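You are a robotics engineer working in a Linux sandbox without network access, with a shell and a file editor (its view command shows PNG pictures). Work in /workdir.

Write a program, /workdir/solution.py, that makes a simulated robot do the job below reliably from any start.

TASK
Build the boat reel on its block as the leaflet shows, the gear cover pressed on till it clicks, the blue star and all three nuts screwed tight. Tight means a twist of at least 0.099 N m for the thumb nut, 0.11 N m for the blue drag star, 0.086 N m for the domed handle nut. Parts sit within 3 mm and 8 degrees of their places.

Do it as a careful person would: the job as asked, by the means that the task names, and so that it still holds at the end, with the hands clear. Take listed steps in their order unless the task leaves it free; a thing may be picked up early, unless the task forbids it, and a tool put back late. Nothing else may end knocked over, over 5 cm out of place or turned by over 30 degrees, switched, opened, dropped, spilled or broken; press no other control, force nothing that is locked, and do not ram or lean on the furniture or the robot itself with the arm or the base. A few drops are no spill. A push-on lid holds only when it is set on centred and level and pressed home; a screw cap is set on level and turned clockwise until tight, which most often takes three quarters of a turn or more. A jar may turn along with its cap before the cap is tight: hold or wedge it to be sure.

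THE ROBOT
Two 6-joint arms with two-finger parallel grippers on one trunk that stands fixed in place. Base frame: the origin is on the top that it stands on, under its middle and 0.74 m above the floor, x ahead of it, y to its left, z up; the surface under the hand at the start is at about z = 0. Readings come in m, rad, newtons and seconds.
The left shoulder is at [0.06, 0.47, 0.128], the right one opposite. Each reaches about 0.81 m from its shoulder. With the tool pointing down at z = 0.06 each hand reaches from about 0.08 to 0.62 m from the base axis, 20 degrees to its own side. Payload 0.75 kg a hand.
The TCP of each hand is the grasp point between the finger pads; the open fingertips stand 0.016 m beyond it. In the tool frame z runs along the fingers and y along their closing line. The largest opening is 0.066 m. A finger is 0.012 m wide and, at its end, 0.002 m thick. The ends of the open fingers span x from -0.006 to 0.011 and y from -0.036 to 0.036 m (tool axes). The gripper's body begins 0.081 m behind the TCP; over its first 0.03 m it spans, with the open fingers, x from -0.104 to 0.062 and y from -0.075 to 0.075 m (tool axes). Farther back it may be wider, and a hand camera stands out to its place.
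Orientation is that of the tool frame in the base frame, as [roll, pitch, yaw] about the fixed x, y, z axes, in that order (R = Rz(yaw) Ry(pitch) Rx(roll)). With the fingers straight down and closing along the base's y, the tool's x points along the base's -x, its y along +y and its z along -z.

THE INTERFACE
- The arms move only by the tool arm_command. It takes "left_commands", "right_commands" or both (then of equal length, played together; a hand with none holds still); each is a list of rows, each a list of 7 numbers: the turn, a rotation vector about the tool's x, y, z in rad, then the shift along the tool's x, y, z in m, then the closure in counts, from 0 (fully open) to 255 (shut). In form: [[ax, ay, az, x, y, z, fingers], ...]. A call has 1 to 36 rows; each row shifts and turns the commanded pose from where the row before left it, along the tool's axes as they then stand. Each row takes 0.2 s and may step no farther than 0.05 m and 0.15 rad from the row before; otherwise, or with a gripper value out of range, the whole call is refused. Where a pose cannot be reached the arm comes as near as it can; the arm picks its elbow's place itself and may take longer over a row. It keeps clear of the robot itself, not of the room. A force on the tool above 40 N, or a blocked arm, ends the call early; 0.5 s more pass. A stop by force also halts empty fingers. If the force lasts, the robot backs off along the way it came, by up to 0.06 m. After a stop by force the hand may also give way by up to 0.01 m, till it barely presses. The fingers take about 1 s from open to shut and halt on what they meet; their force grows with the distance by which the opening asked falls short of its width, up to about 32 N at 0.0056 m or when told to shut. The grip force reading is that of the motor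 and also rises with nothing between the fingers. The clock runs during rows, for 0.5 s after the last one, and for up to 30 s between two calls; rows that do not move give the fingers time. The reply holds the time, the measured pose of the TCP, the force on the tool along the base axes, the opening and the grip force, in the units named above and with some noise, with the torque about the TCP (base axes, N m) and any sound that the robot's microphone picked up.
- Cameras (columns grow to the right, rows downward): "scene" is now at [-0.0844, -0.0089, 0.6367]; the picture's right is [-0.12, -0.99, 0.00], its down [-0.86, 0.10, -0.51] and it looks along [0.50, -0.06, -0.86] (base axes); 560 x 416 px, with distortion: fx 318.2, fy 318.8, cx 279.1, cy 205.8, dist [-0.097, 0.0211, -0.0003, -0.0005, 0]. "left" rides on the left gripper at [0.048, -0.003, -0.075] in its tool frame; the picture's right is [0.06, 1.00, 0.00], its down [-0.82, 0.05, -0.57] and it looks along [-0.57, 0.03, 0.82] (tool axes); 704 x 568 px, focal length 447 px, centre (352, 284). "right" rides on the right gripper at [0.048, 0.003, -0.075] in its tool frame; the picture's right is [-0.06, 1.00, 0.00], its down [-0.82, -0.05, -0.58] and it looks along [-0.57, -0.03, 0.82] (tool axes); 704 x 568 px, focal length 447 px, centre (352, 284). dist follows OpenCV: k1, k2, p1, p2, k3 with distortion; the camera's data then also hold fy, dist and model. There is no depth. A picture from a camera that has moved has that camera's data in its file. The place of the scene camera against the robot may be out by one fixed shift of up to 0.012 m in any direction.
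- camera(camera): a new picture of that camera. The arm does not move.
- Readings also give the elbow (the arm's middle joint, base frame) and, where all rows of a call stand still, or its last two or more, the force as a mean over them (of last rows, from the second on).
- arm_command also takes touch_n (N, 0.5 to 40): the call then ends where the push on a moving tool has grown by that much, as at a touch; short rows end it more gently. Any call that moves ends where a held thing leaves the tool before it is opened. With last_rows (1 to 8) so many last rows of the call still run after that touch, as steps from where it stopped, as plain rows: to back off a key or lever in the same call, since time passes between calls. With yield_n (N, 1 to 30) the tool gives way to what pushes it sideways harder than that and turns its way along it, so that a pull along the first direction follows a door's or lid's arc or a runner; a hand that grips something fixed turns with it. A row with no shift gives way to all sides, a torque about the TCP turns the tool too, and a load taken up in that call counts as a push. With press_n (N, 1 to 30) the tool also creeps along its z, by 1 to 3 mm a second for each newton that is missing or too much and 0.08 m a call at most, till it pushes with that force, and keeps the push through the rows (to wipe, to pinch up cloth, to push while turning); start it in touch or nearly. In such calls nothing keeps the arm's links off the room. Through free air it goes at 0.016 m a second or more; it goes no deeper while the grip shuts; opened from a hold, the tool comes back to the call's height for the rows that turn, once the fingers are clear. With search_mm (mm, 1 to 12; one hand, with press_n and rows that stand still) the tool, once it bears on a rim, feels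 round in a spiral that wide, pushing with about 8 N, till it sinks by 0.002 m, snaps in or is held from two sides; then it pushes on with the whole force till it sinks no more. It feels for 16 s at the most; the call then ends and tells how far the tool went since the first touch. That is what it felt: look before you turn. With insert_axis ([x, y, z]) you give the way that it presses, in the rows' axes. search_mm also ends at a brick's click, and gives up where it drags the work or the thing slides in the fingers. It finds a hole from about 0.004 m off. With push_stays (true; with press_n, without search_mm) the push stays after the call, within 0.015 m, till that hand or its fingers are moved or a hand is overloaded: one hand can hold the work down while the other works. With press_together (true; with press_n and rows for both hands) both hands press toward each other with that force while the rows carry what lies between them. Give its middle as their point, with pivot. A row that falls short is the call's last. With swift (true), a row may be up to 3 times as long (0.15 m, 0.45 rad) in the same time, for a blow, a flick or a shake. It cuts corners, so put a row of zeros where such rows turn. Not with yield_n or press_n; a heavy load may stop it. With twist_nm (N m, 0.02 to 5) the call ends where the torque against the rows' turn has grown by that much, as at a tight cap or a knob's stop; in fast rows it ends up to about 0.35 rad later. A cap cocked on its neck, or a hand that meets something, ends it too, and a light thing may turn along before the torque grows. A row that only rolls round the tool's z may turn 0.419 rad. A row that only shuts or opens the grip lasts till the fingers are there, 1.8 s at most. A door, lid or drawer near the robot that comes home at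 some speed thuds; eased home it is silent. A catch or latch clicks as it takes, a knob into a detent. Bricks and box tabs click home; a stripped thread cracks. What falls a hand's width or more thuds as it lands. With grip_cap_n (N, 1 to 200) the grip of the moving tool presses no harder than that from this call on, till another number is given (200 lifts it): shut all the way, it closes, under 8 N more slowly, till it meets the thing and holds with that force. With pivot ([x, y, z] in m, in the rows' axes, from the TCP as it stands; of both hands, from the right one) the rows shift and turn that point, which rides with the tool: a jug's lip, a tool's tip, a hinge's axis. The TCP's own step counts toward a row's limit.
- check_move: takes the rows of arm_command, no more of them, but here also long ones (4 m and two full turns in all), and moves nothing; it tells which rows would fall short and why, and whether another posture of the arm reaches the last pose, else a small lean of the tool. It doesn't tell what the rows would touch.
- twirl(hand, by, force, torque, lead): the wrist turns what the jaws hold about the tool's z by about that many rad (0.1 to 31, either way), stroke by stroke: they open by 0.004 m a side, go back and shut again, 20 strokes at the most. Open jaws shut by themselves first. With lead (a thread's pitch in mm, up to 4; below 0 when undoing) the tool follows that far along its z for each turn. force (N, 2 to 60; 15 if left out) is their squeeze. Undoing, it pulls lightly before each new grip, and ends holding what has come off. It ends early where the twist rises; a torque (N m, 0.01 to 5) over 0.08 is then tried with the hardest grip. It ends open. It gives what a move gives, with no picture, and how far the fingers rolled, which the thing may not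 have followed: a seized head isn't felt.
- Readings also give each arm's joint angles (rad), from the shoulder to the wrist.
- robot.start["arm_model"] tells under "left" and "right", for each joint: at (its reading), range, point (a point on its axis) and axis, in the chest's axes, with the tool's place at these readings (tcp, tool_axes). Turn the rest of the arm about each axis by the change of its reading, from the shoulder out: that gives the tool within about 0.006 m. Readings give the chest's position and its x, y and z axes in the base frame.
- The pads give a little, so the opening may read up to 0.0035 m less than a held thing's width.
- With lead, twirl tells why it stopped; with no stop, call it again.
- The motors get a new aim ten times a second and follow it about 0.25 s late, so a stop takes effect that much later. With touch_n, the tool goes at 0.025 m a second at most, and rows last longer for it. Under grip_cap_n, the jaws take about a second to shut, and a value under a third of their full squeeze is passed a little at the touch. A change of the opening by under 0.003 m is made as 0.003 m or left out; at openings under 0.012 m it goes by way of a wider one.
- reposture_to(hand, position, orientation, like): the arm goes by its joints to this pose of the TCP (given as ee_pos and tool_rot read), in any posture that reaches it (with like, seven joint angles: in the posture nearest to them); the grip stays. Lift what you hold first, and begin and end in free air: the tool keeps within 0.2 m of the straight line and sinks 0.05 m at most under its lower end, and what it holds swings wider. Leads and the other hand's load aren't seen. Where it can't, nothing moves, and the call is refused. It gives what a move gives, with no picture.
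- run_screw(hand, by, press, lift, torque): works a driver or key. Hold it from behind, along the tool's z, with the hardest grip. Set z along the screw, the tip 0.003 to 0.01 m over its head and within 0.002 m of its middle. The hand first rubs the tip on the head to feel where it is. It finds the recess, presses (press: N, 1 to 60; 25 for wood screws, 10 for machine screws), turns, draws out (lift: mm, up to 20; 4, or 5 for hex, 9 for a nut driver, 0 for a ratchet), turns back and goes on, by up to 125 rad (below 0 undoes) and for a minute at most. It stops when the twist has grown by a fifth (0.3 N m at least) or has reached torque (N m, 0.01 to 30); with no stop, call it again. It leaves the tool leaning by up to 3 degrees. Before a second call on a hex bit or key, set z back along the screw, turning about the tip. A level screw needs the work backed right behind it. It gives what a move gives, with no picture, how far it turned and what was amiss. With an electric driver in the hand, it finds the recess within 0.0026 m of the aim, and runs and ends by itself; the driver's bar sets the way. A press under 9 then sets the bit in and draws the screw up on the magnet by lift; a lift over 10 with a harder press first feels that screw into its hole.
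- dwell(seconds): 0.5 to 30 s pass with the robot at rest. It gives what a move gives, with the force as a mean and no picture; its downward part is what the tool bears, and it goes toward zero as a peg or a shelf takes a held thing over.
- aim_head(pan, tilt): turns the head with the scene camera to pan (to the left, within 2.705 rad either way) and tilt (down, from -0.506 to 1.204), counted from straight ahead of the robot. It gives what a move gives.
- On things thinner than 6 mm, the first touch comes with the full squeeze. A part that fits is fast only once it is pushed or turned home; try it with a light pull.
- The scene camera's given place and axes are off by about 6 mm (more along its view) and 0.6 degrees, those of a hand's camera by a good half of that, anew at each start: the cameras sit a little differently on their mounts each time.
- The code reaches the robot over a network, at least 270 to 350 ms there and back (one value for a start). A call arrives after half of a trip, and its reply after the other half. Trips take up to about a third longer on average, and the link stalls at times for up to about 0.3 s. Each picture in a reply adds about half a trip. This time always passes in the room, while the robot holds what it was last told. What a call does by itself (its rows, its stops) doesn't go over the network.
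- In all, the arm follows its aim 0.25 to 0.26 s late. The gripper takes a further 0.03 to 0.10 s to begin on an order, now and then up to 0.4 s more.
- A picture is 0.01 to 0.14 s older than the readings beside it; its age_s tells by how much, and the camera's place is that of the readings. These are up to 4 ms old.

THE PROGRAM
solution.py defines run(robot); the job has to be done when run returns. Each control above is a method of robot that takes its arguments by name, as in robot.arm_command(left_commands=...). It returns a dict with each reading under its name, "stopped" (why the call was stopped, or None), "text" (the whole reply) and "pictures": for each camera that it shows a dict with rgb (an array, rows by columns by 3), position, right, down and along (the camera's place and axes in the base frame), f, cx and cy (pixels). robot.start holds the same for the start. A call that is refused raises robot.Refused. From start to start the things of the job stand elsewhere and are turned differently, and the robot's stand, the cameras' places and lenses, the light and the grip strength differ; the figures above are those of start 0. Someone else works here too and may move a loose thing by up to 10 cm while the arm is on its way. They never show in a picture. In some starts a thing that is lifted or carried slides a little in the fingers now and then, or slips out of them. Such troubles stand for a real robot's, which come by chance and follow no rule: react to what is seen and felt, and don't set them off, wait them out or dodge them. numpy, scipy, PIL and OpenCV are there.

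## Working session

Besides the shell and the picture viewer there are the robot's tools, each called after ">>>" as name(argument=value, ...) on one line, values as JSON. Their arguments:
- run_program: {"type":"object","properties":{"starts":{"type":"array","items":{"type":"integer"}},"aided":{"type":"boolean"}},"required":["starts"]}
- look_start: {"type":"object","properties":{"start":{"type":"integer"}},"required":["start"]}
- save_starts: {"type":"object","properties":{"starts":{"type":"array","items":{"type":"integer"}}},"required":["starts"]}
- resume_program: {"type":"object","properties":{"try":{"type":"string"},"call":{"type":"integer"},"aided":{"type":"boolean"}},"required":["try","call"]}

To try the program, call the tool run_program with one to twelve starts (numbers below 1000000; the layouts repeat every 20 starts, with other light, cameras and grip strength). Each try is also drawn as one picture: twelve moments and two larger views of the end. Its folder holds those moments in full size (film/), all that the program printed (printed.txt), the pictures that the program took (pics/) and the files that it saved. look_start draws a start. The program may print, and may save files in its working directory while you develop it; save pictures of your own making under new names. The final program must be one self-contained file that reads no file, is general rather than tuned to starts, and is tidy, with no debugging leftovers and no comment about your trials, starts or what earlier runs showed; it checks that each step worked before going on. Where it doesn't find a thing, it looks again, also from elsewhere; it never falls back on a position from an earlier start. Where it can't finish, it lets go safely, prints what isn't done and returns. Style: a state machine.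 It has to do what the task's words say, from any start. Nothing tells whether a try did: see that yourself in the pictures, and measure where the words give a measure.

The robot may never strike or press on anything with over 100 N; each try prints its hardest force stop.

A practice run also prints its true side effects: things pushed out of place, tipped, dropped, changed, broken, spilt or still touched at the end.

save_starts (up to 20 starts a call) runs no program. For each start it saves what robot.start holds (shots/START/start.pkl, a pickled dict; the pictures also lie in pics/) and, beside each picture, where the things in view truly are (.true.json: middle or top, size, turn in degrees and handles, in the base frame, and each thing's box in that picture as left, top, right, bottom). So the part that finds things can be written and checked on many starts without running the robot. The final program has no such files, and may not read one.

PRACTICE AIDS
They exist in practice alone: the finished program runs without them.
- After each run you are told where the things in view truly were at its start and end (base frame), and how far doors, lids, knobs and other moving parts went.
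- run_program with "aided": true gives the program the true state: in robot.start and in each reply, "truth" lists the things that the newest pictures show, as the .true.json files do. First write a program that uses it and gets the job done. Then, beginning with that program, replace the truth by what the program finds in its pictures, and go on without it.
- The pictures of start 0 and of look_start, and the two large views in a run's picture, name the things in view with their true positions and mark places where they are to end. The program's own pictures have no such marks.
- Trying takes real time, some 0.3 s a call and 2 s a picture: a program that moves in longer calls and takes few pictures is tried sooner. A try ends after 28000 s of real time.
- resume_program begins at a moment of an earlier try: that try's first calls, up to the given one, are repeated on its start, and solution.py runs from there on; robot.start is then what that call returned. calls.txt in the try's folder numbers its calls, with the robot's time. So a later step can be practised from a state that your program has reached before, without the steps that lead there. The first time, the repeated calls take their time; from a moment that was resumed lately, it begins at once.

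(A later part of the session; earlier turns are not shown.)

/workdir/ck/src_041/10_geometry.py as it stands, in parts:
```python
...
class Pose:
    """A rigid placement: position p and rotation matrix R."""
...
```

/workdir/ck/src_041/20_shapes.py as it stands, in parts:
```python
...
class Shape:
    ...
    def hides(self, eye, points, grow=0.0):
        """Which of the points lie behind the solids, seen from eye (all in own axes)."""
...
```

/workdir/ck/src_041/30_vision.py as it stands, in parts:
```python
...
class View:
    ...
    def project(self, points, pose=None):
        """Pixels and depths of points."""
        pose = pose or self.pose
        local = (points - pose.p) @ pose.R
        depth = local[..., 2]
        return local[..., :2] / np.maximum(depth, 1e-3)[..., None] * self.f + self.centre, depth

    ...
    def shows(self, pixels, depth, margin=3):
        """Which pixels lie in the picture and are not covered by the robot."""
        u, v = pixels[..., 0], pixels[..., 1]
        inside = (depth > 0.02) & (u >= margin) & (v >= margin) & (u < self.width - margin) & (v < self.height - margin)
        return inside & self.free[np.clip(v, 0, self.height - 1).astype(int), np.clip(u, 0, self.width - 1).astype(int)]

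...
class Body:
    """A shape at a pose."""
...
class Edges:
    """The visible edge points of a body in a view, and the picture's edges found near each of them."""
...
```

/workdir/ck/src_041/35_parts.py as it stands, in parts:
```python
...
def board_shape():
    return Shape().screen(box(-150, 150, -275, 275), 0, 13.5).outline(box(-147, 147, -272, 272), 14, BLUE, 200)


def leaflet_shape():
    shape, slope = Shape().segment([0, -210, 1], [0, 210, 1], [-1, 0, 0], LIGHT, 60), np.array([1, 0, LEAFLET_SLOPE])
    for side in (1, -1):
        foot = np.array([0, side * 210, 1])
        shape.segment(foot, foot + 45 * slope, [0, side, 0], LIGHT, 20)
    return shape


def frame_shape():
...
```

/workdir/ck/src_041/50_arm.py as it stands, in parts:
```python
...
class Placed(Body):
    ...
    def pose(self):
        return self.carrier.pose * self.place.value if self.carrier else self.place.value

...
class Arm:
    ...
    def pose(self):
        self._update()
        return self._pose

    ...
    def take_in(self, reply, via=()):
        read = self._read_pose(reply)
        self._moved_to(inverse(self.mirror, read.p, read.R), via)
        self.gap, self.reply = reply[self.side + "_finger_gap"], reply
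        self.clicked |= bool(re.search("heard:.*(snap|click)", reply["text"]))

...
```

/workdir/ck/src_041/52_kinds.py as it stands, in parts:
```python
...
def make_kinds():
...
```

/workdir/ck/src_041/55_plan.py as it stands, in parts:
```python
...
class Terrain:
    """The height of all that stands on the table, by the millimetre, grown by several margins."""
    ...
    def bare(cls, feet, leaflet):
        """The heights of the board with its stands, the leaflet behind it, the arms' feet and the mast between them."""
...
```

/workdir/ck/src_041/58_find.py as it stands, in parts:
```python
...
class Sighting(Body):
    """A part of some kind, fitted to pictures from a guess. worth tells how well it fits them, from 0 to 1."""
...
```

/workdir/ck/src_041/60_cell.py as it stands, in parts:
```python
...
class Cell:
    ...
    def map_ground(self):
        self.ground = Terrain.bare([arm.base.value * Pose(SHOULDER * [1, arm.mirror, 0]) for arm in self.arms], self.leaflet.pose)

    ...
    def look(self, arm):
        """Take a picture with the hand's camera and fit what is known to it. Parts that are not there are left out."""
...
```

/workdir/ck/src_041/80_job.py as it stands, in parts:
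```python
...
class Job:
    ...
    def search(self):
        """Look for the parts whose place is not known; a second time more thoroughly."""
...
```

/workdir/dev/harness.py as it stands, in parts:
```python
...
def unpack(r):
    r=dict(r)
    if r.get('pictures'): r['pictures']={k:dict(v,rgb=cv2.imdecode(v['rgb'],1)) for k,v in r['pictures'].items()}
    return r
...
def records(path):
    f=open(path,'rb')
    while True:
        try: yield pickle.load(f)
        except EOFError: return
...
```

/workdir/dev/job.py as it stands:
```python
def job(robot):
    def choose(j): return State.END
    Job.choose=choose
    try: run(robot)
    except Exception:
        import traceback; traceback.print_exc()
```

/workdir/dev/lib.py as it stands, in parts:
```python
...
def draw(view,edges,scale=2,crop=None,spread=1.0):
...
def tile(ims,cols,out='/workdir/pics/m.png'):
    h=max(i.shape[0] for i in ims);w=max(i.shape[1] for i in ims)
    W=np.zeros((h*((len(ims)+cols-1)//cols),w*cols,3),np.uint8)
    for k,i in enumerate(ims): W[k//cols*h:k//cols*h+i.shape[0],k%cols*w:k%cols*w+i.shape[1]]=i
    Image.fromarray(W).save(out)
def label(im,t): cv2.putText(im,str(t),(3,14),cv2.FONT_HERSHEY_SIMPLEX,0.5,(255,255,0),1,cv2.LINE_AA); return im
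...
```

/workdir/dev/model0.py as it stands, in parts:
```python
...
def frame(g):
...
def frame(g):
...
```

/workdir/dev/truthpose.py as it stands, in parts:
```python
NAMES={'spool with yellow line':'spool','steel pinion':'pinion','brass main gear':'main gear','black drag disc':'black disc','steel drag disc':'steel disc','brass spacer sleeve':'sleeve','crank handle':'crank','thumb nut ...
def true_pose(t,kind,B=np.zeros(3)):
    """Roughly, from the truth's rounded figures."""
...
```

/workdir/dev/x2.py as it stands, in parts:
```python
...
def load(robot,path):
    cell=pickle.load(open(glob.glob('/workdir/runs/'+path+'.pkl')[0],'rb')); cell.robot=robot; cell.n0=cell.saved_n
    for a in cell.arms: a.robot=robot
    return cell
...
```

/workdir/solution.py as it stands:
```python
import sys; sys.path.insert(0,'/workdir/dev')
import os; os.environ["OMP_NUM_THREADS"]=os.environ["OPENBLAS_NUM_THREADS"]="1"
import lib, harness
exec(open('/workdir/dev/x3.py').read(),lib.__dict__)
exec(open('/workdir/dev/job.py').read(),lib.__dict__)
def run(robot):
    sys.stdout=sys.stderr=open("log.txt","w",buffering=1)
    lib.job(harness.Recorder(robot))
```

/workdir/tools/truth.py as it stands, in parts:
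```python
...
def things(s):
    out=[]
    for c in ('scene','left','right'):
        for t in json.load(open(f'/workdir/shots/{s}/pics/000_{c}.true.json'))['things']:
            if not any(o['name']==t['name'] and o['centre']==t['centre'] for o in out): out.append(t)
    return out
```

```bash
cd /workdir; cp ck/solution_038.py solution.py; grep -v "^    look" runs/042_start128/log.txt | cut -c1-220; grep -h "note.*pinion" runs/03[2-7]_start*/log.txt | cut -c1-200 | head -70
```

```text
SET_UP spool t=0 call 0 cpu 1 real 0
SEARCH spool t=106 call 43 cpu 6 real 82
  note t=122 look 11: expect side plate@[  0. 179.  53.] t0 w0.86 e38.1 | 
  note t=122 look 11: expect main gear@[ 90. 170.  19.] t0 w0.79 e5.8 | 
  note t=122 look 11: expect black disc@[85. 85. 23.] t0 w0.79 e12.7 | 
  note t=122 look 11: expect steel disc@[85. -0. 23.] t0 w0.95 e14.2 | 
  note t=136 look 12: expect drag star@[-100. -197.   25.] t0 w0.86 e25.7 | 
  note t=140 look 13: expect crank@[  80. -150.   33.] t1 w0.72 e17.4 | 
  note t=145 look 14: follow domed nut@[   8. -165.   20.] t0 w0.76 e8.6 | sleeve@[   7. -165.   22.] t1 w0.53 e3.4 | 
  note t=153 look 15: follow sleeve@[-126. -245.   22.] t0 w0.83 e14.3 | sleeve@[-127. -244.   20.] t90 w0.43 e-0.6 | 
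  note t=153 look 15: follow [-208. -166.   14.]
  note t=165 look 16: follow spool@[-196. -172.   19.] t2 w0.75 e17.4 | pinion@[-170. -180.    6.] t90 w0.25 e-1.9 | 
  note t=181 look 17: follow pinion@[ 13. 100.  20.] t90 w0.43 e-0.3 | pinion@[13. 99. 20.] t90 w0.30 e-2.1 | 
  note t=187 look 18: follow thumb nut@[126.  52.  21.] t0 w0.80 e10.0 | thumb nut@[126.  52.  21.] t179 w0.43 e-0.7 | 
  note t=193 look 19: follow gear cover@[ 135. -180.   26.] t2 w0.86 e23.6 | pinion@[ 125. -165.   20.] t90 w0.46 e0.1 | 
  note t=199 look 20: follow [ 95. -96.  21.]
  note t=215 look 23: follow thumb nut@[-180.  223.    7.] t1 w0.76 e7.9 | thumb nut@[-180.  222.    7.] t179 w0.67 e7.0 | 
  note t=236 look 25: follow [184. 207.  14.]
  note t=267 look 28: follow [-151. -172.   14.]
    FIND_FRAME 0.46/68 [0. 0. 0. 0. 0. 0.]
    FIND_FRAME 0.36/82 [0. 0. 0. 0. 0. 0.]
    FIND_FRAME 0.41/68 [0. 0. 0. 0. 0. 0.]
  note t=662 look 67: follow pinion@[ 162. -210.    6.] t0 w0.37 e-1.1 | 
  note t=671 look 68: follow pinion@[ 165. -211.    6.] t90 w0.36 e-1.1 | 
  note t=739 look 75: follow pinion@[   6. -159.   29.] t90 w0.03 e-4.6 | pinion@[   6. -152.   33.] t90 w0.04 e-5.9 | 
  note t=761 look 78: follow pinion@[-22.  -3.  41.] t90 w0.53 e1.1 | 
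  note t=784 look 81: follow pinion@[-19.  -1.  44.] t89 w0.42 e-0.4 | 
  note t=812 look 84: follow pinion@[-23.  14.  41.] t90 w0.48 e0.5 | pinion@[-25.  16.  45.] t90 w0.27 e-2.7 | 
  note t=818 look 85: follow [-57.  97.  21.]
  note t=822 look 86: follow pinion@[-81.  57.  35.] t90 w0.45 e-0.0 | 
  note t=828 look 87: follow pinion@[-83.  14.  45.] t90 w0.37 e-0.7 | 
  note t=838 look 88: follow pinion@[-49.  12.  47.] t90 w0.38 e-0.9 | pinion@[-41.  15.  48.] t0 w0.34 e-1.8 | 
  note t=858 look 91: follow [-76.  25.  50.]
  note t=881 look 94: follow pinion@[-21. -16.  47.] t88 w0.37 e-1.3 | pinion@[-24. -20.  47.] t90 w0.29 e-2.4 | 
  note t=895 look 95: follow pinion@[-43. -31.  91.] t90 w0.41 e-0.7 | pinion@[-38. -29.  91.] t0 w0.39 e-1.3 | 
  note t=912 look 97: follow pinion@[-97. -17.  47.] t89 w0.61 e1.8 | pinion@[-95. -16.  45.] t89 w0.48 e0.4 | 
  missing []
  CMP OFF steel pinion [ 15. 100.  21.] [-112.3 -116.7   26. ] 89 0
  CMP OFF thumb nut [-181.  223.    8.] [ 0.8 -0.9 -1. ] 2 10313
Not done: spool, side plate, thumb nut, thumb nut, main gear, pinion, black disc, steel disc, gear cover, sleeve, drag star, crank, domed nut
  note t=139 look 14: follow pinion@[26. 12. 20.] t0 w0.61 e2.5 | thumb nut@[26. 12. 21.] t179 w0.45 e-0.1 | 
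  note t=1130 look 118: expect pinion@[26. 12. 21.] t2 w0.66 e3.7 | 
  note t=157 look 17: follow pinion@[ 89. -81.  20.] t0 w0.66 e2.5 | pinion@[ 93. -80.  20.] t90 w0.46 e0.1 | 
  note t=332 look 40: follow pinion@[122.  -9.  21.] t0 w0.62 e2.3 | pinion@[125.  -9.  20.] t90 w0.42 e-0.4 | 
  note t=150 look 14: follow pinion@[ 49. -18.  21.] t0 w0.69 e3.4 | pinion@[ 53. -16.  20.] t90 w0.42 e-0.3 | 
  note t=142 look 13: follow pinion@[ 66. -69.  21.] t0 w0.64 e2.8 | pinion@[ 70. -70.  20.] t90 w0.42 e-0.3 | 
  note t=142 look 14: follow pinion@[60. 49. 21.] t0 w0.74 e4.6 | thumb nut@[60. 49. 21.] t90 w0.47 e0.7 | 
  note t=1324 look 149: expect pinion@[39. 31. 21.] t2 w0.69 e4.1 | 
  note t=176 look 16: follow spool@[-178.  232.   20.] t1 w0.87 e29.6 | pinion@[-178.  232.    6.] t0 w0.25 e-3.4 | 
  note t=184 look 17: follow pinion@[122. 102.  20.] t0 w0.70 e3.8 | pinion@[126. 104.  20.] t90 w0.43 e-0.3 | 
  note t=1522 look 174: expect pinion@[123. 103.  20.] t3 w0.63 e3.1 | 
  note t=149 look 14: follow pinion@[45. 57. 20.] t0 w0.69 e3.4 | thumb nut@[45. 57. 21.] t179 w0.46 e0.4 | 
  note t=158 look 15: follow pinion@[49. 37. 21.] t0 w0.61 e2.3 | pinion@[52. 36. 20.] t90 w0.51 e0.7 | 
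  note t=194 look 20: follow pinion@[ 15. 100.  21.] t0 w0.61 e2.8 | pinion@[ 19. 102.  20.] t90 w0.45 e0.1 | 
  note t=161 look 16: follow pinion@[124. -76.  21.] t0 w0.64 e2.9 | pinion@[125. -76.  20.] t90 w0.47 e0.2 | 
  note t=136 look 14: follow pinion@[ 79. -59.  21.] t0 w0.63 e2.5 | thumb nut@[ 80. -57.  21.] t90 w0.49 e0.8 | 
  note t=141 look 14: follow pinion@[121. -36.  21.] t0 w0.66 e2.8 | thumb nut@[122. -36.  21.] t90 w0.46 e0.2 | 
  note t=143 look 14: follow pinion@[ 89. -81.  20.] t0 w0.64 e2.7 | pinion@[ 92. -81.  20.] t90 w0.45 e-0.0 | 
  note t=146 look 14: follow pinion@[ 66. -69.  20.] t0 w0.67 e3.6 | pinion@[ 70. -70.  20.] t90 w0.44 e-0.1 | 
  note t=144 look 14: follow pinion@[45. 57. 20.] t0 w0.70 e3.6 | thumb nut@[45. 57. 21.] t179 w0.45 e0.1 | 
  note t=173 look 16: follow pinion@[ 15. 100.  20.] t0 w0.63 e3.4 | pinion@[ 17. 101.  20.] t90 w0.44 e-0.1 | 
  note t=151 look 14: follow sleeve@[ 112. -218.   22.] t0 w0.88 e16.2 | pinion@[ 111. -219.   20.] t0 w0.44 e-0.2 | 
  note t=162 look 15: follow pinion@[120.  48.  20.] t0 w0.68 e2.8 | thumb nut@[120.  48.  21.] t0 w0.49 e0.9 | 
  note t=139 look 14: follow pinion@[ 31. -48.  21.] t0 w0.68 e3.2 | thumb nut@[ 31. -48.  21.] t180 w0.49 e1.4 | 
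  note t=148 look 14: follow pinion@[ 153. -109.   20.] t90 w0.38 e-0.9 | domed nut@[ 156. -111.   21.] t90 w0.26 e-4.4 | 
  note t=157 look 15: follow pinion@[39. 72. 21.] t0 w0.70 e4.2 | thumb nut@[39. 73. 21.] t179 w0.46 e0.5 | 
  note t=148 look 14: follow pinion@[68. 43. 20.] t0 w0.68 e3.4 | thumb nut@[68. 43. 21.] t0 w0.50 e1.3 | 
  note t=158 look 16: follow pinion@[ 89. -75.  20.] t0 w0.66 e3.3 | pinion@[ 94. -74.  20.] t90 w0.39 e-0.8 | 
  note t=175 look 18: follow pinion@[39. 97. 20.] t0 w0.66 e3.0 | pinion@[46. 94. 20.] t90 w0.45 e0.0 | 
  note t=160 look 16: follow pinion@[12.  6. 20.] t0 w0.62 e2.5 | pinion@[17.  9. 20.] t90 w0.38 e-0.8 | 
  note t=144 look 14: follow pinion@[103. -69.  20.] t0 w0.66 e3.4 | thumb nut@[107. -69.  21.] t90 w0.44 e-0.4 | 
  note t=144 look 14: follow pinion@[ 49. -18.  20.] t1 w0.65 e2.8 | thumb nut@[ 53. -17.  21.] t179 w0.47 e0.6 | 
  note t=133 look 15: follow pinion@[60. 49. 20.] t0 w0.68 e3.3 | pinion@[62. 49. 20.] t90 w0.44 e-0.2 | 
  note t=175 look 17: follow pinion@[122. 102.  20.] t0 w0.65 e3.0 | pinion@[126. 104.  20.] t90 w0.44 e-0.1 | 
  note t=149 look 14: follow pinion@[121. -36.  21.] t0 w0.62 e2.4 | thumb nut@[123. -34.  21.] t90 w0.47 e0.4 | 
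  note t=169 look 17: follow pinion@[49. 37. 20.] t0 w0.63 e2.6 | pinion@[54. 40. 20.] t90 w0.44 e-0.1 | 
  note t=190 look 20: follow pinion@[13. 98. 20.] t90 w0.40 e-0.6 | pinion@[ 19. 103.  21.] t0 w0.39 e-1.0 | 
  note t=202 look 22: follow pinion@[ 15. 100.  20.] t0 w0.65 e2.7 | pinion@[ 17. 101.  20.] t90 w0.45 e0.0 | 
  note t=159 look 16: follow pinion@[124. -75.  21.] t1 w0.66 e3.2 | pinion@[125. -76.  20.] t90 w0.50 e0.6 | 
  note t=153 look 15: follow pinion@[ 31. -48.  20.] t0 w0.69 e3.8 | pinion@[ 36. -47.  20.] t90 w0.40 e-0.6 | 
  note t=154 look 16: follow pinion@[26. 12. 20.] t0 w0.64 e2.9 | thumb nut@[26. 12. 21.] t179 w0.47 e0.6 | 
  note t=149 look 14: follow pinion@[ 89. -75.  20.] t0 w0.68 e3.8 | pinion@[ 94. -74.  20.] t90 w0.41 e-0.5 | 
  note t=159 look 15: follow pinion@[12.  6. 20.] t0 w0.59 e2.8 | thumb nut@[12.  6. 20.] t179 w0.48 e1.0 | 
  note t=176 look 17: follow pinion@[12.  6. 20.] t1 w0.62 e3.0 | pinion@[ 5.  3. 20.] t90 w0.45 e0.0 | 
  note t=146 look 14: follow pinion@[ 79. -60.  21.] t1 w0.70 e3.6 | thumb nut@[ 79. -60.  21.] t179 w0.47 e0.8 | 
```

```bash
cd /workdir; cat src/20_shapes.py src/30_vision.py; cat dev/truthpose.py
```

```text
# ---------------------------------------------------------------- shapes of the things

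ANY, BLUE, RED, BRASS, DARK, LIGHT = range(6)


def arc(cx, cy, radius, start=0.0, end=360.0, count=12):
    angles = np.radians(np.linspace(start, end, count))
    return np.c_[cx + radius * np.cos(angles), cy + radius * np.sin(angles)]


def box(x0, x1, y0, y1):
    return np.array([[x0, y0], [x1, y0], [x1, y1], [x0, y1]], float)


class Shape:
    """Upright solids that hide things, and the edges to look for. Built in mm, kept in m.

    Each edge point has a tangent, a direction out of its face and a cue: the colour that is
    expected to fade in that direction.
    """

    def __init__(self):
        self.cylinders, self.prisms, self.flanks = [], [], []
        self.points, self.tangents, self.outward = (np.zeros((0, 3)) for _ in range(3))
        self.cues, self.weights = np.zeros(0, int), np.zeros(0)
        self.skin, self.walls = np.zeros((0, 3)), np.zeros(0, bool)

    def _cover(self, corners, z0, z1):
        """Add points all over the surface of an upright solid."""
        low = np.floor(corners.min(axis=0)) - 1
        inside = np.zeros(np.ceil(corners.max(axis=0) - low).astype(int)[::-1] + 2, np.uint8)
        cv2.fillConvexPoly(inside, np.round(corners - low).astype(np.int32), 1)
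        face, wall = (np.argwhere(mask)[:, ::-1] + low for mask in (inside, inside - cv2.erode(inside, None)))
        layers = [(face, z0), (face, z1)] + [(wall, z) for z in np.arange(z0 + 1.5, z1, 1.5)]
        self.skin = np.vstack([self.skin] + [np.c_[flat, np.full(len(flat), z)] * MM for flat, z in layers])
        self.walls = np.r_[self.walls, np.zeros(2 * len(face), bool), np.ones(len(wall) * (len(layers) - 2), bool)]

    def _add(self, points, tangents, outward, cue, weight):
        self.points = np.vstack([self.points, points * MM])
        self.tangents = np.vstack([self.tangents, tangents])
        self.outward = np.vstack([self.outward, outward])
        self.cues = np.r_[self.cues, np.full(len(points), cue)]
        self.weights = np.r_[self.weights, np.full(len(points), weight)]
        return self

    def ring(self, cx, cy, radius, z, cue=ANY, count=24, hole=False, weight=1.0):
        angles = (np.arange(count) + 0.5) * 2 * math.pi / count
        out = np.c_[np.cos(angles), np.sin(angles), np.zeros(count)]
        return self._add(out * radius + [cx, cy, z], np.cross(UP, out), -out if hole else out, cue, weight)

    def outline(self, corners, z, cue=ANY, count=48, weight=1.0):
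        """The edge of a counter-clockwise polygon at height z."""
        sides = np.roll(corners, -1, 0) - corners
        lengths = np.linalg.norm(sides, axis=1)
        ends = np.cumsum(lengths)
        along = (np.arange(count) + 0.5) * ends[-1] / count
        k = np.searchsorted(ends, along)
        tangents = np.c_[unit(sides[k]), np.zeros(count)]
        flat = corners[k] + tangents[:, :2] * (along - ends[k] + lengths[k])[:, None]
        return self._add(np.c_[flat, np.full(count, z)], tangents, np.cross(tangents, UP), cue, weight)

    def segment(self, start, end, outward, cue=ANY, count=8, weight=1.0):
        start, end = np.array(start, float), np.array(end, float)
        points = start + (np.arange(count) + 0.5)[:, None] / count * (end - start)
        return self._add(points, np.tile(unit(end - start), (count, 1)), np.tile(outward, (count, 1)), cue, weight)

    def cylinder(self, cx, cy, radius, z0, z1, cue=ANY, flank=0, weight=1.0):
        """A solid cylinder, with so many edge points on each side of its silhouette."""
        self.cylinders.append(np.array([cx, cy, radius, z0, z1]) * MM)
        self._cover(arc(cx, cy, radius - 0.3, count=33), z0, z1)
        for z in z0 + (np.arange(flank) + 0.5) * (z1 - z0) / max(flank, 1):
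            self.flanks.append([cx * MM, cy * MM, z * MM, radius * MM, cue, weight])
        return self

    def prism(self, corners, z0, z1):
        """A solid on a convex, counter-clockwise polygon."""
        self._cover(corners, z0, z1)
        return self.screen(corners, z0, z1)

    def screen(self, corners, z0, z1):
        """Like a prism, but only to hide things."""
        sides = np.roll(corners, -1, 0) - corners
        keep = np.linalg.norm(sides, axis=1) > 1e-6
        normals = np.cross(np.c_[unit(sides[keep]), np.zeros(keep.sum())], UP)
        offsets = np.sum(normals[:, :2] * corners[keep], axis=1)
        self.prisms.append((np.vstack([normals, UP, -UP]), np.r_[offsets, z1, -z0] * MM))
        return self

    def edges(self, eye):
        """Points, tangents, outward directions, cues and weights as seen from eye (own axes)."""
        parts = [(self.points, self.tangents, self.outward, self.cues, self.weights)]
        if self.flanks:
            f = np.array(self.flanks)
            toward = (eye - f[:, :3]) * [1, 1, 0]
            cos = np.clip(f[:, 3] / (np.linalg.norm(toward, axis=1) + 1e-9), 0, 1)[:, None]
            toward = unit(toward)
            for side in (1, -1):
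                out = toward * cos + side * np.cross(UP, toward) * np.sqrt(1 - cos ** 2)
                parts.append((f[:, :3] + out * f[:, 3:4], np.tile(UP, (len(f), 1)), out,
                              f[:, 4].astype(int), f[:, 5] * (cos[:, 0] < 0.7)))
        return [np.concatenate(column) for column in zip(*parts)]

    def hides(self, eye, points, grow=0.0):
        """Which of the points lie behind the solids, seen from eye (all in own axes)."""
        hidden = np.zeros(len(points), bool)
        rays = points - eye
        reach = 1 - (0.6 * MM + 3 * max(grow, 0)) / np.linalg.norm(rays, axis=1)
        grow -= 0.12 * MM
        rays = np.where(np.abs(rays) < 1e-9, 1e-9, rays)
        flat = rays[:, 0] ** 2 + rays[:, 1] ** 2
        for cx, cy, radius, z0, z1 in self.cylinders:
            ox, oy = eye[0] - cx, eye[1] - cy
            half = (ox * rays[:, 0] + oy * rays[:, 1]) / flat
            root = half ** 2 - (ox * ox + oy * oy - (radius + grow) ** 2) / flat
            width = np.sqrt(np.maximum(root, 0))
            a, b = (z0 - grow - eye[2]) / rays[:, 2], (z1 + grow - eye[2]) / rays[:, 2]
            enter = np.maximum(np.maximum(-half - width, np.minimum(a, b)), 0)
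            leave = np.minimum(np.minimum(-half + width, np.maximum(a, b)), reach)
            hidden |= (root > 0) & (enter < leave)
        for normals, offsets in self.prisms:
            speed = rays @ normals.T
            speed = np.where(np.abs(speed) < 1e-12, 1e-12, speed)
            at = (offsets + grow - normals @ eye) / speed
            enter = np.where(speed < 0, at, 0).max(axis=1)
            hidden |= np.maximum(enter, 0) < np.minimum(np.where(speed > 0, at, 1).min(axis=1), reach)
        return hidden
# ---------------------------------------------------------------- pictures and edge fitting

FINE_PIXELS = 0.8


def colour_cues(rgb):
    """How much of each cue's colour there is in the given pixels (last axis: r, g, b)."""
    r, g, b = rgb[..., 0], rgb[..., 1], rgb[..., 2]
    total = r + g + b + 24
    return np.stack([np.zeros_like(r), 1.5 * (b - r) / total, (r - g) / total, 1.5 * (np.minimum(r, g) - b) / total,
                     -0.25 * np.log(rgb.max(axis=-1) + 8), 0.25 * np.log(total)], axis=-1)


class View:
    """One picture, free of distortion, with the pose of its camera (x right, y down, z ahead)."""

    def __init__(self, picture):
        rgb = np.asarray(picture["rgb"], np.float32)
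        self.f, self.centre = float(picture["f"]), np.array([picture["cx"], picture["cy"]], float) - 0.5
        if picture.get("dist") is not None:
            lens = np.array([[self.f, 0, self.centre[0]], [0, picture["fy"], self.centre[1]], [0, 0, 1]])
            plain = np.array([[self.f, 0, self.centre[0]], [0, self.f, self.centre[1]], [0, 0, 1]])
            rgb = cv2.undistort(rgb, lens, np.asarray(picture["dist"], float), None, plain)
        self.rgb = np.round(cv2.GaussianBlur(rgb, (0, 0), 0.6)).astype(np.uint8)
        self.height, self.width = rgb.shape[:2]
        axes = np.c_[picture["right"], picture["down"], picture["along"]]
        self.pose = Pose(picture["position"], Rotation.from_matrix(axes).as_matrix())
        self.free = np.ones(rgb.shape[:2], bool)

    def project(self, points, pose=None):
        """Pixels and depths of points."""
        pose = pose or self.pose
        local = (points - pose.p) @ pose.R
        depth = local[..., 2]
        return local[..., :2] / np.maximum(depth, 1e-3)[..., None] * self.f + self.centre, depth

    def rays(self, pixels):
        flat = (np.asarray(pixels, float) - self.centre) / self.f
        return np.concatenate([flat, np.ones(flat.shape[:-1] + (1,))], axis=-1) @ self.pose.R.T

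    def on_level(self, pixels, z):
        """The points at height z that the pixels show."""
        rays = self.rays(pixels)
        return self.pose.p + rays * ((z - self.pose.p[2]) / np.minimum(rays[..., 2], -1e-3))[..., None]

    def shows(self, pixels, depth, margin=3):
        """Which pixels lie in the picture and are not covered by the robot."""
        u, v = pixels[..., 0], pixels[..., 1]
        inside = (depth > 0.02) & (u >= margin) & (v >= margin) & (u < self.width - margin) & (v < self.height - margin)
        return inside & self.free[np.clip(v, 0, self.height - 1).astype(int), np.clip(u, 0, self.width - 1).astype(int)]

    def sample(self, pixels):
        """Colours at a 2-d array of pixels."""
        u, v = pixels[..., 0].astype(np.float32), pixels[..., 1].astype(np.float32)
        return cv2.remap(self.rgb, u, v, cv2.INTER_LINEAR, borderMode=cv2.BORDER_REPLICATE).astype(np.float32)

    def slopes(self, pixels, ways):
        """The squared relative slope of the picture round each of the pixels, along the way given for it."""
        around = pixels[:, None] + np.array([[0, 0], [1, 0], [-1, 0], [0, 1], [0, -1]])
        ahead, behind = self.sample(around + ways[:, None]), self.sample(around - ways[:, None])
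        return np.sum(((ahead - behind) / ((ahead + behind).mean(axis=2, keepdims=True) + 50)) ** 2, axis=2).mean(axis=1)


class Body:
    """A shape at a pose."""

    def __init__(self, shape, pose):
        self.shape, self.pose = shape, pose

    def hides(self, eye, points, grow=0.0):
        back = self.pose.inv()
        return self.shape.hides(back(eye), back(points), grow)


class Edges:
    """The visible edge points of a body in a view, and the picture's edges found near each of them."""

    def __init__(self, view, body, others=(), reach=6.0, grow=0.0):
        points, tangents, outward, cues, weights = body.shape.edges(body.pose.inv()(view.pose.p))
        world = body.pose(points)
        pixels, depth = view.project(world)
        self.index = np.flatnonzero(view.shows(pixels, depth) & (weights > 0))
        for other in {id(b): b for b in (body, *others)}.values():
            if len(self.index):
                self.index = self.index[~other.hides(view.pose.p, world[self.index], 0 if other is body else grow)]
        k = self.index
        self.view, self.body, self.points, self.weights, self.cues = view, body, points[k], weights[k], cues[k]
        self.pixels = pixels[k]
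        along = unit(view.project(body.pose(points[k] + 0.1 * MM * tangents[k]))[0] - self.pixels)
        self.normals = along[:, ::-1] * [1, -1]
        out = view.project(body.pose(points[k] + 0.1 * MM * outward[k]))[0] - self.pixels
        self.normals *= np.where(np.sum(self.normals * out, axis=1) < 0, -1, 1)[:, None]
        self.offsets, self.strengths = np.zeros((len(k), 4)), np.zeros((len(k), 4))
        if len(k) and reach:
            self._search(along, reach)

    def _search(self, along, reach):
        steps = np.arange(-round(reach) - 3, round(reach) + 3.01, 0.5)
        line = self.pixels[:, None] + steps[:, None] * self.normals[:, None]
        profile = sum(self.view.sample(line + side * along[:, None]) for side in (-1.2, 0, 1.2)) / 3
        slope = np.linalg.norm(profile[:, 2:] - profile[:, :-2], axis=2)[:, 4:-4]
        before, after = profile[:, 2:-8], profile[:, 8:-2]
        contrast = slope / ((before + after).mean(axis=2) / 2 + 25)
        fade = np.take_along_axis(colour_cues(before) - colour_cues(after), self.cues[:, None, None], axis=2)[..., 0]
        strength = contrast ** 2 / (contrast ** 2 + 0.09 ** 2)
        strength *= np.where(self.cues[:, None] == ANY, 1, np.clip(fade / 0.05, 0, 1))
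        left, middle, right = slope[:, :-2], slope[:, 1:-1], slope[:, 2:]
        fine = 0.25 * (left - right) / np.minimum(left - 2 * middle + right, -1e-6)
        strength = strength[:, 1:-1] * ((middle >= left) & (middle > right))
        strength *= np.sqrt(middle / (cv2.dilate(slope, np.ones((1, 13), np.uint8))[:, 1:-1] + 1e-6))
        best = np.argsort(-strength, axis=1)[:, :4]
        self.offsets = np.take_along_axis(steps[6:-6] + np.clip(fine, -0.5, 0.5), best, axis=1)
        self.strengths = np.take_along_axis(strength, best, axis=1)

    def match(self, camera, pose, spread, points=None):
        """Misfit in pixels, its weight, the points and the misfit's gradient in space."""
        world = pose(self.points if points is None else points)
        pixels, depth = self.view.project(world, camera)
        misfit = np.sum((pixels - self.pixels) * self.normals, axis=1)[:, None] - self.offsets
        belief = self.strengths * np.exp(-0.5 * (misfit / spread) ** 2)
        total = belief.sum(axis=1)
        flat = (pixels - self.view.centre) / self.view.f
        gradient = np.c_[self.normals, -np.sum(self.normals * flat, axis=1)] * (self.view.f / depth)[:, None]
        return ((belief * misfit).sum(axis=1) / (total + 1e-9), self.weights * total / (total + 0.25),
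                world, gradient @ camera.R.T)

    def normal_equations(self, camera, pose, spread):
        """Hessian and gradient of the misfit for a twist of the body, allowing for a model that is a little off."""
        misfit, weight, world, gradient = self.match(camera, pose, spread)
        rows = np.c_[gradient, np.cross(world, gradient), np.ones(len(world))]
        weight = weight / max(1.0, 0.5 * spread ** 2)
        hessian, pull = rows.T @ (rows * weight[:, None]), rows.T @ (weight * misfit)
        slack = np.zeros((7, 7))
        slack[:6, :6] = twists_about(world.mean(axis=0), np.eye(3)) * ([0.08 * MM] * 3 + [0.03 * DEG] * 3)
        slack[6, 6] = 0.3
        damp = np.linalg.inv(np.eye(7) + hessian @ slack @ slack.T)
        return (damp @ hessian)[:6, :6], (damp @ pull)[:6]

    def lengths(self):
        """How much of the picture each point stands for: less where they crowd."""
        apart = np.sum((self.pixels[:, None] - self.pixels) ** 2, axis=2)
        return self.weights / np.exp(-apart / 12).sum(axis=1)

    def support(self, camera, pose):
        """The share of the visible edges that lie on an edge of the picture, and how much of them is visible."""
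        if not len(self.points):
            return 0.0, 0.0
        lengths = self.lengths()
        return self.match(camera, pose, 1.0)[1] / self.weights @ lengths / lengths.sum() / 0.8, lengths.sum()


def boldness(view, points, outward, cues, weights, width):
    """For each of many placements (first axis): how well the colours change across the edges as expected."""
    (inner, depth), (outer, _) = view.project(points - width * outward), view.project(points + width * outward)
    seen = view.shows(inner, depth) & view.shows(outer, depth)
    inner, outer = view.sample(inner), view.sample(outer)
    change = np.linalg.norm(inner - outer, axis=-1) / ((inner + outer).mean(axis=-1) / 2 + 25)
    fade = (colour_cues(inner) - colour_cues(outer))[..., np.arange(len(cues)), cues]
    score = np.where(cues == ANY, np.minimum(change / 0.5, 1), np.clip(fade / 0.12, -0.3, 1))
    return np.where(seen, score, 0.3) @ weights / weights.sum()
NAMES={'spool with yellow line':'spool','steel pinion':'pinion','brass main gear':'main gear','black drag disc':'black disc','steel drag disc':'steel disc','brass spacer sleeve':'sleeve','crank handle':'crank','thumb nut':'thumb nut','black gear cover':'gear cover','blue drag star':'drag star','domed handle nut':'domed nut','side plate':'side plate'}
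def true_pose(t,kind,B=np.zeros(3)):
    """Roughly, from the truth's rounded figures."""
    c=np.array(t['centre'])-B; n=kind.name; yaw=t['yaw']*DEG+math.pi/2; tilt=t['tilt']*DEG
    mid={'side plate':[0,-.0112,.032],'gear cover':[0,.0062,.011],'drag star':[0,-.002,.0045],'crank':[0,0,.0135]}.get(n,[0,0,kind.height/2])
    if tilt>2.5: R=rot_x(math.pi)
    elif tilt>1: R=rot_z(yaw-math.pi/2)@rot_x(math.pi/2)
    elif tilt>.05:
        out=np.array([0,np.sign(c[1]),0]) if abs(c[1])-.275>abs(c[0])-.15 else np.array([np.sign(c[0]),0,0])
        R=rot(np.cross(UP,out)*tilt)@rot_z(yaw)
    else: R=rot_z(yaw)
    p=c-R@mid
    if tilt<.05: p[2]=t['foot_top_z'][0]
    return Pose(p,R)
```

```bash
cd /workdir; cat src/40_belief.py; ls runs/03[2-7]_start*/rec.pkl | wc -l; df -h /workdir | tail -1
```

```text
# ---------------------------------------------------------------- what is known, and how well

def spread(shift, turn, height=None, spin=None):
    """The six sigmas of a pose, from mm and degrees."""
    return np.array([shift * MM, shift * MM, (shift if height is None else height) * MM,
                     turn * DEG, turn * DEG, (turn if spin is None else spin) * DEG])


class Unknown:
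    """A vector or a pose whose error has a slot in the joint covariance."""

    def __init__(self, belief, value, sigma):
        self.value = value
        size = len(belief.cov)
        self.slot = slice(size, size + len(sigma))
        belief.cov = np.pad(belief.cov, (0, len(sigma)))
        belief.unknowns.append(self)
        belief.forget(self, sigma)

    def nudge(self, step):
        self.value = self.value.nudged(step) if isinstance(self.value, Pose) else self.value + step


class Belief:
    """A Kalman filter over the arms' errors, the cameras' mounts and the places of the parts."""

    def __init__(self):
        self.cov, self.unknowns = np.zeros((0, 0)), []

    def forget(self, unknown, sigma):
        self.cov[unknown.slot, :] = self.cov[:, unknown.slot] = 0
        self.loosen(unknown, sigma)

    def loosen(self, unknown, sigma):
        self.cov[unknown.slot, unknown.slot] += np.diag(np.square(sigma))

    def redefine(self, unknown, rows):
        """From now on the unknown's error is rows @ (all errors so far)."""
        self.cov[unknown.slot, :] = rows @ self.cov
        self.cov[:, unknown.slot] = self.cov @ rows.T

    def nudge(self, step):
        for unknown in self.unknowns:
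            unknown.nudge(step[unknown.slot])

    def observe(self, rows, misfit, sigma):
        """Take in that rows @ errors = misfit, give or take sigma."""
        gain = np.linalg.solve(rows @ self.cov @ rows.T + np.diag(np.square(sigma)), rows @ self.cov).T
        self.nudge(gain @ misfit)
        self.cov -= gain @ rows @ self.cov

    def snapshot(self):
        return self.cov.copy(), [unknown.value for unknown in self.unknowns]

    def restore(self, snapshot):
        self.cov = snapshot[0].copy()
        for unknown, value in zip(self.unknowns, snapshot[1]):
            unknown.value = value

    def absorb(self, view, camera, bodies, others=(), widest=8.0, first=0.0):
        """Fit the bodies' edges to a picture, from a first step on. Gives the share and number of edge points found of each."""
        size = len(self.cov)
        total, cov = np.zeros(size) + first, self.cov
        self.nudge(total)
        motions = [body.twists() - camera.twists() for body in bodies]
        spreads = [self._pixel_spread(view, camera, body, motion) for body, motion in zip(bodies, motions)]
        spreads = np.minimum(spreads, widest)
        while True:
            view.pose = camera.pose
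            found = [Edges(view, body, (*bodies, *others), 2 + 2.5 * spread) for body, spread in zip(bodies, spreads)]
            for _ in range(3):
                info, pull, eye = np.zeros((size, size)), np.zeros(size), camera.pose
                for edges, motion, spread in zip(found, motions, spreads):
                    if len(edges.points) > 3:
                        hessian, gradient = edges.normal_equations(eye, edges.body.pose, spread)
                        info += motion.T @ hessian @ motion
                        pull -= motion.T @ gradient
                cov = np.linalg.solve(np.eye(size) + self.cov @ info, self.cov)
                step = cov @ (pull + info @ total) - total
                self.nudge(step)
                total += step
            if spreads.max() <= FINE_PIXELS:
                break
            spreads = np.maximum(spreads * 0.6, FINE_PIXELS)
        self.cov, view.pose = (cov + cov.T) / 2, camera.pose
        return [edges.support(view.pose, edges.body.pose) for edges in found]

    def _pixel_spread(self, view, camera, body, motion):
        """How far the body may lie from where it is expected in the picture."""
        point = body.pose(body.shape.points.mean(axis=0))
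        shift = np.linalg.inv(twists_about(point, np.eye(3))) @ motion
        cov = shift @ self.cov @ shift.T
        ray = point - camera.pose.p
        lateral = np.trace(cov[:3, :3]) - unit(ray) @ cov[:3, :3] @ unit(ray)
        turn = np.trace(cov[3:, 3:]) * body.shape.points.var(axis=0).sum() / 3
        return max(1.3, math.sqrt(max(lateral + turn, 0)) * view.f / np.linalg.norm(ray))

    def lock_on(self, view, camera, bodies, others=()):
        """Search widely for where the bodies, which stand together, appear in the picture, and fit them there."""
        rng, motion = np.random.default_rng(0), bodies[0].twists() - camera.twists()
        probes = []
        for body in bodies:
            points, _, outward, cues, weights = body.shape.edges(body.pose.inv()(camera.pose.p))
            probes.append((body.pose(points[cues != ANY]), outward[cues != ANY] @ body.pose.R.T,
                           cues[cues != ANY], weights[cues != ANY]))
        points, outward, cues, weights = (np.concatenate(column) for column in zip(*probes))
        view.pose, prior = camera.pose, motion @ self.cov @ motion.T + 1e-12 * np.eye(6)
        pixel = np.linalg.norm(points.mean(axis=0) - view.pose.p) / view.f
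        mean, cov = np.zeros(6), 1.5 * prior
        for width, count in ((15, 1500), (12, 500), (9, 400), (7, 300), (5.5, 300), (4, 300), (3, 300)):
            twists = rng.multivariate_normal(mean, cov, count)
            turns = Rotation.from_rotvec(twists[:, 3:]).as_matrix().transpose(0, 2, 1)
            scores = boldness(view, points @ turns + twists[:, None, :3], outward @ turns, cues, weights, width * pixel)
            scores -= 0.002 * np.sum(twists @ np.linalg.inv(prior) * twists, axis=1)
            best = twists[np.argsort(-scores)[:25]]
            mean, cov = best.mean(axis=0), 1.3 * np.cov(best.T) + 0.1 * cov
        first = self.cov @ motion.T @ np.linalg.solve(prior, mean)
        return self.absorb(view, camera, bodies, others, widest=5, first=first)
39
/dev/vda        252G   23G   59G  28% /
```

```bash
cd /workdir; grep -n "def picture" -A22 src/50_arm.py; grep -n "def take_in" -A32 src/50_arm.py; cat tools/truth.py; grep -m2 -E "^(CHOOSE|SEARCH)" runs/032_start12/log.txt runs/037_start68/log.txt runs/034_start48/log.txt; ls runs/*/rec.pkl | awk -F/ '{print $2}' | tr '\n' ' '
```

```text
187:    def picture(self):
188-        return self.mask_fingers(View(self.robot.camera(camera=self.side)["pictures"][self.side]))
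189-
190-    def mask_fingers(self, view):
191-        covered, y = np.zeros((view.height, view.width), np.uint8), self.gap * 500
192-        finger = np.array([[7.5, y, 16], [7.5, y + 1.6, 16], [16.5, y + 21.7, -29], [16.5, y + 120, -29],
193-                           [-25, y + 120, -50], [-26.1, y + 6.6, -50], [-2.5, y, 16]]) * MM
194-        for side in (1, -1):
195-            corners = view.project(finger * [1, side, 1], self.camera.place.value)[0]
196-            cv2.fillPoly(covered, [np.round(corners).astype(np.int32)], 1)
197-        view.free, view.pose = cv2.dilate(covered, np.ones((9, 9), np.uint8)) == 0, self.camera.pose
198-        return view
199-
200-    def _rows(self, aims):
201-        """Rows that lead through the aims. The robot keeps four decimals, and so does the aim that is noted."""
202-        rows = []
203-        for aim in aims:
204-            whole = aim.minus(self.aim)
205-            for left in range(math.ceil(max(np.linalg.norm(whole[3:]) / 0.149, np.linalg.norm(whole[:3]) / 0.048, 1e-6)), 0, -1):
206-                step = self.aim.inv() * aim
207-                turn, shift = np.round(rotvec(step.R) / left, 4), np.round(step.p / left, 4)
208-                rows.append([*turn.tolist(), *shift.tolist(), self.closure])
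209-                self.aim = self.aim * Pose(shift, rot(turn))
181:    def take_in(self, reply, via=()):
182-        read = self._read_pose(reply)
183-        self._moved_to(inverse(self.mirror, read.p, read.R), via)
184-        self.gap, self.reply = reply[self.side + "_finger_gap"], reply
185-        self.clicked |= bool(re.search("heard:.*(snap|click)", reply["text"]))
186-
187-    def picture(self):
188-        return self.mask_fingers(View(self.robot.camera(camera=self.side)["pictures"][self.side]))
189-
190-    def mask_fingers(self, view):
191-        covered, y = np.zeros((view.height, view.width), np.uint8), self.gap * 500
192-        finger = np.array([[7.5, y, 16], [7.5, y + 1.6, 16], [16.5, y + 21.7, -29], [16.5, y + 120, -29],
193-                           [-25, y + 120, -50], [-26.1, y + 6.6, -50], [-2.5, y, 16]]) * MM
194-        for side in (1, -1):
195-            corners = view.project(finger * [1, side, 1], self.camera.place.value)[0]
196-            cv2.fillPoly(covered, [np.round(corners).astype(np.int32)], 1)
197-        view.free, view.pose = cv2.dilate(covered, np.ones((9, 9), np.uint8)) == 0, self.camera.pose
198-        return view
199-
200-    def _rows(self, aims):
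201-        """Rows that lead through the aims. The robot keeps four decimals, and so does the aim that is noted."""
202-        rows = []
203-        for aim in aims:
204-            whole = aim.minus(self.aim)
205-            for left in range(math.ceil(max(np.linalg.norm(whole[3:]) / 0.149, np.linalg.norm(whole[:3]) / 0.048, 1e-6)), 0, -1):
206-                step = self.aim.inv() * aim
207-                turn, shift = np.round(rotvec(step.R) / left, 4), np.round(step.p / left, 4)
208-                rows.append([*turn.tolist(), *shift.tolist(), self.closure])
209-                self.aim = self.aim * Pose(shift, rot(turn))
210-        return rows
211-
212-    @property
213-    def still(self):
import json
def things(s):
    out=[]
    for c in ('scene','left','right'):
        for t in json.load(open(f'/workdir/shots/{s}/pics/000_{c}.true.json'))['things']:
            if not any(o['name']==t['name'] and o['centre']==t['centre'] for o in out): out.append(t)
    return out
runs/032_start12/log.txt:SEARCH spool t=110 call 43 cpu 7 real 106
runs/032_start12/log.txt:CHOOSE spool t=212 call 71 cpu 34 real 266
runs/037_start68/log.txt:SEARCH spool t=103 call 41 cpu 6 real 99
runs/037_start68/log.txt:CHOOSE spool t=279 call 90 cpu 41 real 326
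runs/034_start48/log.txt:SEARCH spool t=109 call 43 cpu 9 real 134
runs/034_start48/log.txt:CHOOSE spool t=239 call 77 cpu 36 real 307
008_start2 009_start2 010_start2 010_start3 011_start0 012_start19 012_start2 012_start5 013_start19 013_start5 014_start5 015_start5 016_start5 017_start11 018_start11 019_start11 019_start5 020_start11 021_start11 022_start11 023_start11 024_start11 025_start11 026_start11 026_start5 027_start11 027_start13 028_start13 029_start0 029_start1 029_start10 029_start12 029_start14 029_start19 029_start2 029_start3 029_start4 029_start6 029_start7 029_start8 032_start12 032_start20 032_start21 032_start22 032_start23 032_start24 032_start26 032_start27 032_start28 032_start30 032_start39 032_start5 033_start0 034_start40 034_start42 034_start46 034_start48 034_start49 034_start51 034_start53 034_start54 034_start55 034_start56 034_start57 034_start58 035_start0 036_start57 037_start61 037_start63 037_start64 037_start65 037_start67 037_start68 037_start70 037_start71 037_start72 037_start75 037_start77 037_start79 040_start13 040_start15 040_start18 040_start2 042_start128 
```

```bash
cd /workdir; cat > dev/mkviews.py <<'E'
"""Collects the views of the first search of recorded tries, with the true poses."""
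import sys,time,re; sys.path.insert(0,'/workdir/dev'); sys.path.insert(0,'/workdir/tools')
import lib, harness
from lib import *
from truth import things
exec(open('/workdir/dev/truthpose.py').read())
class Fake:
    def camera(s,camera): return s.reply
os.makedirs('/workdir/ck/views',exist_ok=True)
for d in sys.argv[1:]:
    s=int(d.split('start')[1]); log=open(d+'/log.txt').read(); L=[l for l in harness.records(d+'/rec.pkl') if l[0]!='note']
    m=re.search(r'^SEARCH spool t=\d+ call (\d+)',log,re.M)
    if not m: continue
    n0=int(m[1]); m=re.search(r'^CHOOSE spool t=\d+ call (\d+)',log,re.M); n1=min(int(m[1]) if m else len(L)-1,n0+110)
    try: j=pickle.load(open(f'{d}/ck{n0}.pkl','rb'))
    except Exception as e: print(d,e); continue
    cell=j.cell; cell.map_ground(); f=Fake(); views=list(j.views)
    for a in cell.arms: a.robot=f
    for name,kw,r in L[n0+1:n1+1]:
        if name=='camera':
            if kw['camera']=='scene': continue
            f.reply=harness.unpack(r); views.append(cell.look([a for a in cell.arms if a.side==kw['camera']][0]))
        elif 'left_ee_pos' in r:
            for a in cell.arms:
                if a.side+'_commands' in kw or kw.get('hand')==a.side: a.take_in(r)
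    T=things(s%20); B=np.array([t for t in T if t['name']=='steel drag disc'][0]['centre'])*[1,1,0]-[.085,0,0]
    K=make_kinds(); truth=[(NAMES[t['name']],true_pose(t,K[NAMES[t['name']]],B)) for t in T if t['name'] in NAMES]
    for v in views: v.support=v.absent=None; v.free=np.packbits(v.free)
    pickle.dump(dict(views=views,truth=truth,frame=cell.frame.pose,leaflet=cell.leaflet.pose,base=cell.base),open(f'/workdir/ck/views/{d.split("/")[-1]}.pkl','wb'))
    print(d,len(views),len(truth),flush=True)
E
export OMP_NUM_THREADS=1 OPENBLAS_NUM_THREADS=1
(python dev/mkviews.py runs/032_start* runs/040_start* runs/042_start128 > /tmp/a.txt 2>&1 & python dev/mkviews.py runs/034_start* runs/037_start* > /tmp/b.txt 2>&1; wait); cat /tmp/a.txt /tmp/b.txt | tr '\n' ';'
```

```text
runs/032_start12 23 13;runs/032_start20 26 13;runs/032_start21 29 13;runs/032_start22 21 13;runs/032_start23 22 13;runs/032_start24 26 13;runs/032_start26 23 13;runs/032_start27 25 13;runs/032_start28 31 13;runs/032_start30 26 13;runs/032_start39 26 13;runs/032_start5 20 13;runs/040_start13 47 13;runs/040_start15 50 13;runs/040_start18 51 13;runs/040_start2 49 13;runs/042_start128 55 13;runs/034_start40 23 13;runs/034_start42 21 13;runs/034_start46 22 13;runs/034_start48 24 13;runs/034_start49 23 13;runs/034_start51 25 13;runs/034_start53 26 13;runs/034_start54 26 13;runs/034_start55 25 13;runs/034_start56 23 13;runs/034_start57 26 13;runs/034_start58 22 13;runs/037_start61 20 13;runs/037_start63 24 13;runs/037_start64 28 13;runs/037_start65 19 13;runs/037_start67 25 13;runs/037_start68 31 13;runs/037_start70 28 13;runs/037_start71 24 13;runs/037_start72 27 13;runs/037_start75 20 13;runs/037_start77 26 13;runs/037_start79 26 13;
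```

```bash
cd /workdir; cat > dev/vlib.py <<'E'
import sys,time; sys.path.insert(0,'/workdir/dev')
import lib
from lib import *
def load(path,K):
    D=pickle.load(open(path,'rb'))
    for v in D['views']: v.free=np.unpackbits(v.free).reshape(v.height,v.width).astype(bool)
    D['bodies']=[Body(K[n].shape,p) for n,p in D['truth']]
    for b,(n,p) in zip(D['bodies'],D['truth']): b.kind=K[n]
    D['fixed']=[Body(board_shape(),Pose()),Body(FR,D['frame']),Body(leaflet_shape(),D['leaflet'])]
    D['ground']=Terrain.bare([D['base']*Pose(SHOULDER*[1,m,0]) for m in (1,-1)],D['leaflet'])
    return D
FR=frame_shape()
def showing(D,b,far=0.26):
    c=b.pose(b.kind.middle); around=c+b.kind.size*np.r_[np.eye(3),-np.eye(3)]
    others=[o for o in D['bodies']+D['fixed'] if o is not b]
    return [v for v in D['views'] if v.shows(*v.project(around)).all() and np.linalg.norm(v.pose.p-c)<far and not any(o.hides(v.pose.p,around).any() for o in others[:-3]+others[-2:-1])]
E
cat > dev/v1.py <<'E'
from vlib import *
K=make_kinds(); ims=[]
for f in sorted(glob.glob('/workdir/ck/views/*.pkl'))[::-1][:int(sys.argv[2])]:
    D=load(f,K); b=[b for b in D['bodies'] if b.kind.name==sys.argv[1]][0]
    V=sorted(showing(D,b),key=lambda v:np.linalg.norm(v.pose.p-b.pose.p))[:3]
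    for v in V:
        s=Sighting(b.kind,b.pose,False,[v],D['fixed']); u=v.project(s.middle)[0].round().astype(int); h=30
        x0,y0=np.clip(u-h,0,[v.width-2*h,v.height-2*h])
        im=draw(v,[Edges(v,s,[],3)],scale=3,crop=(x0,y0,x0+2*h,y0+2*h)); ims.append(label(im,'%s %.2f d%.0f'%(f.split('start')[1][:-4],s.worth,np.linalg.norm(v.pose.p-s.middle)*1e3)))
tile(ims,10)
E
python dev/v1.py pinion 18
```

```text
(no output)
```

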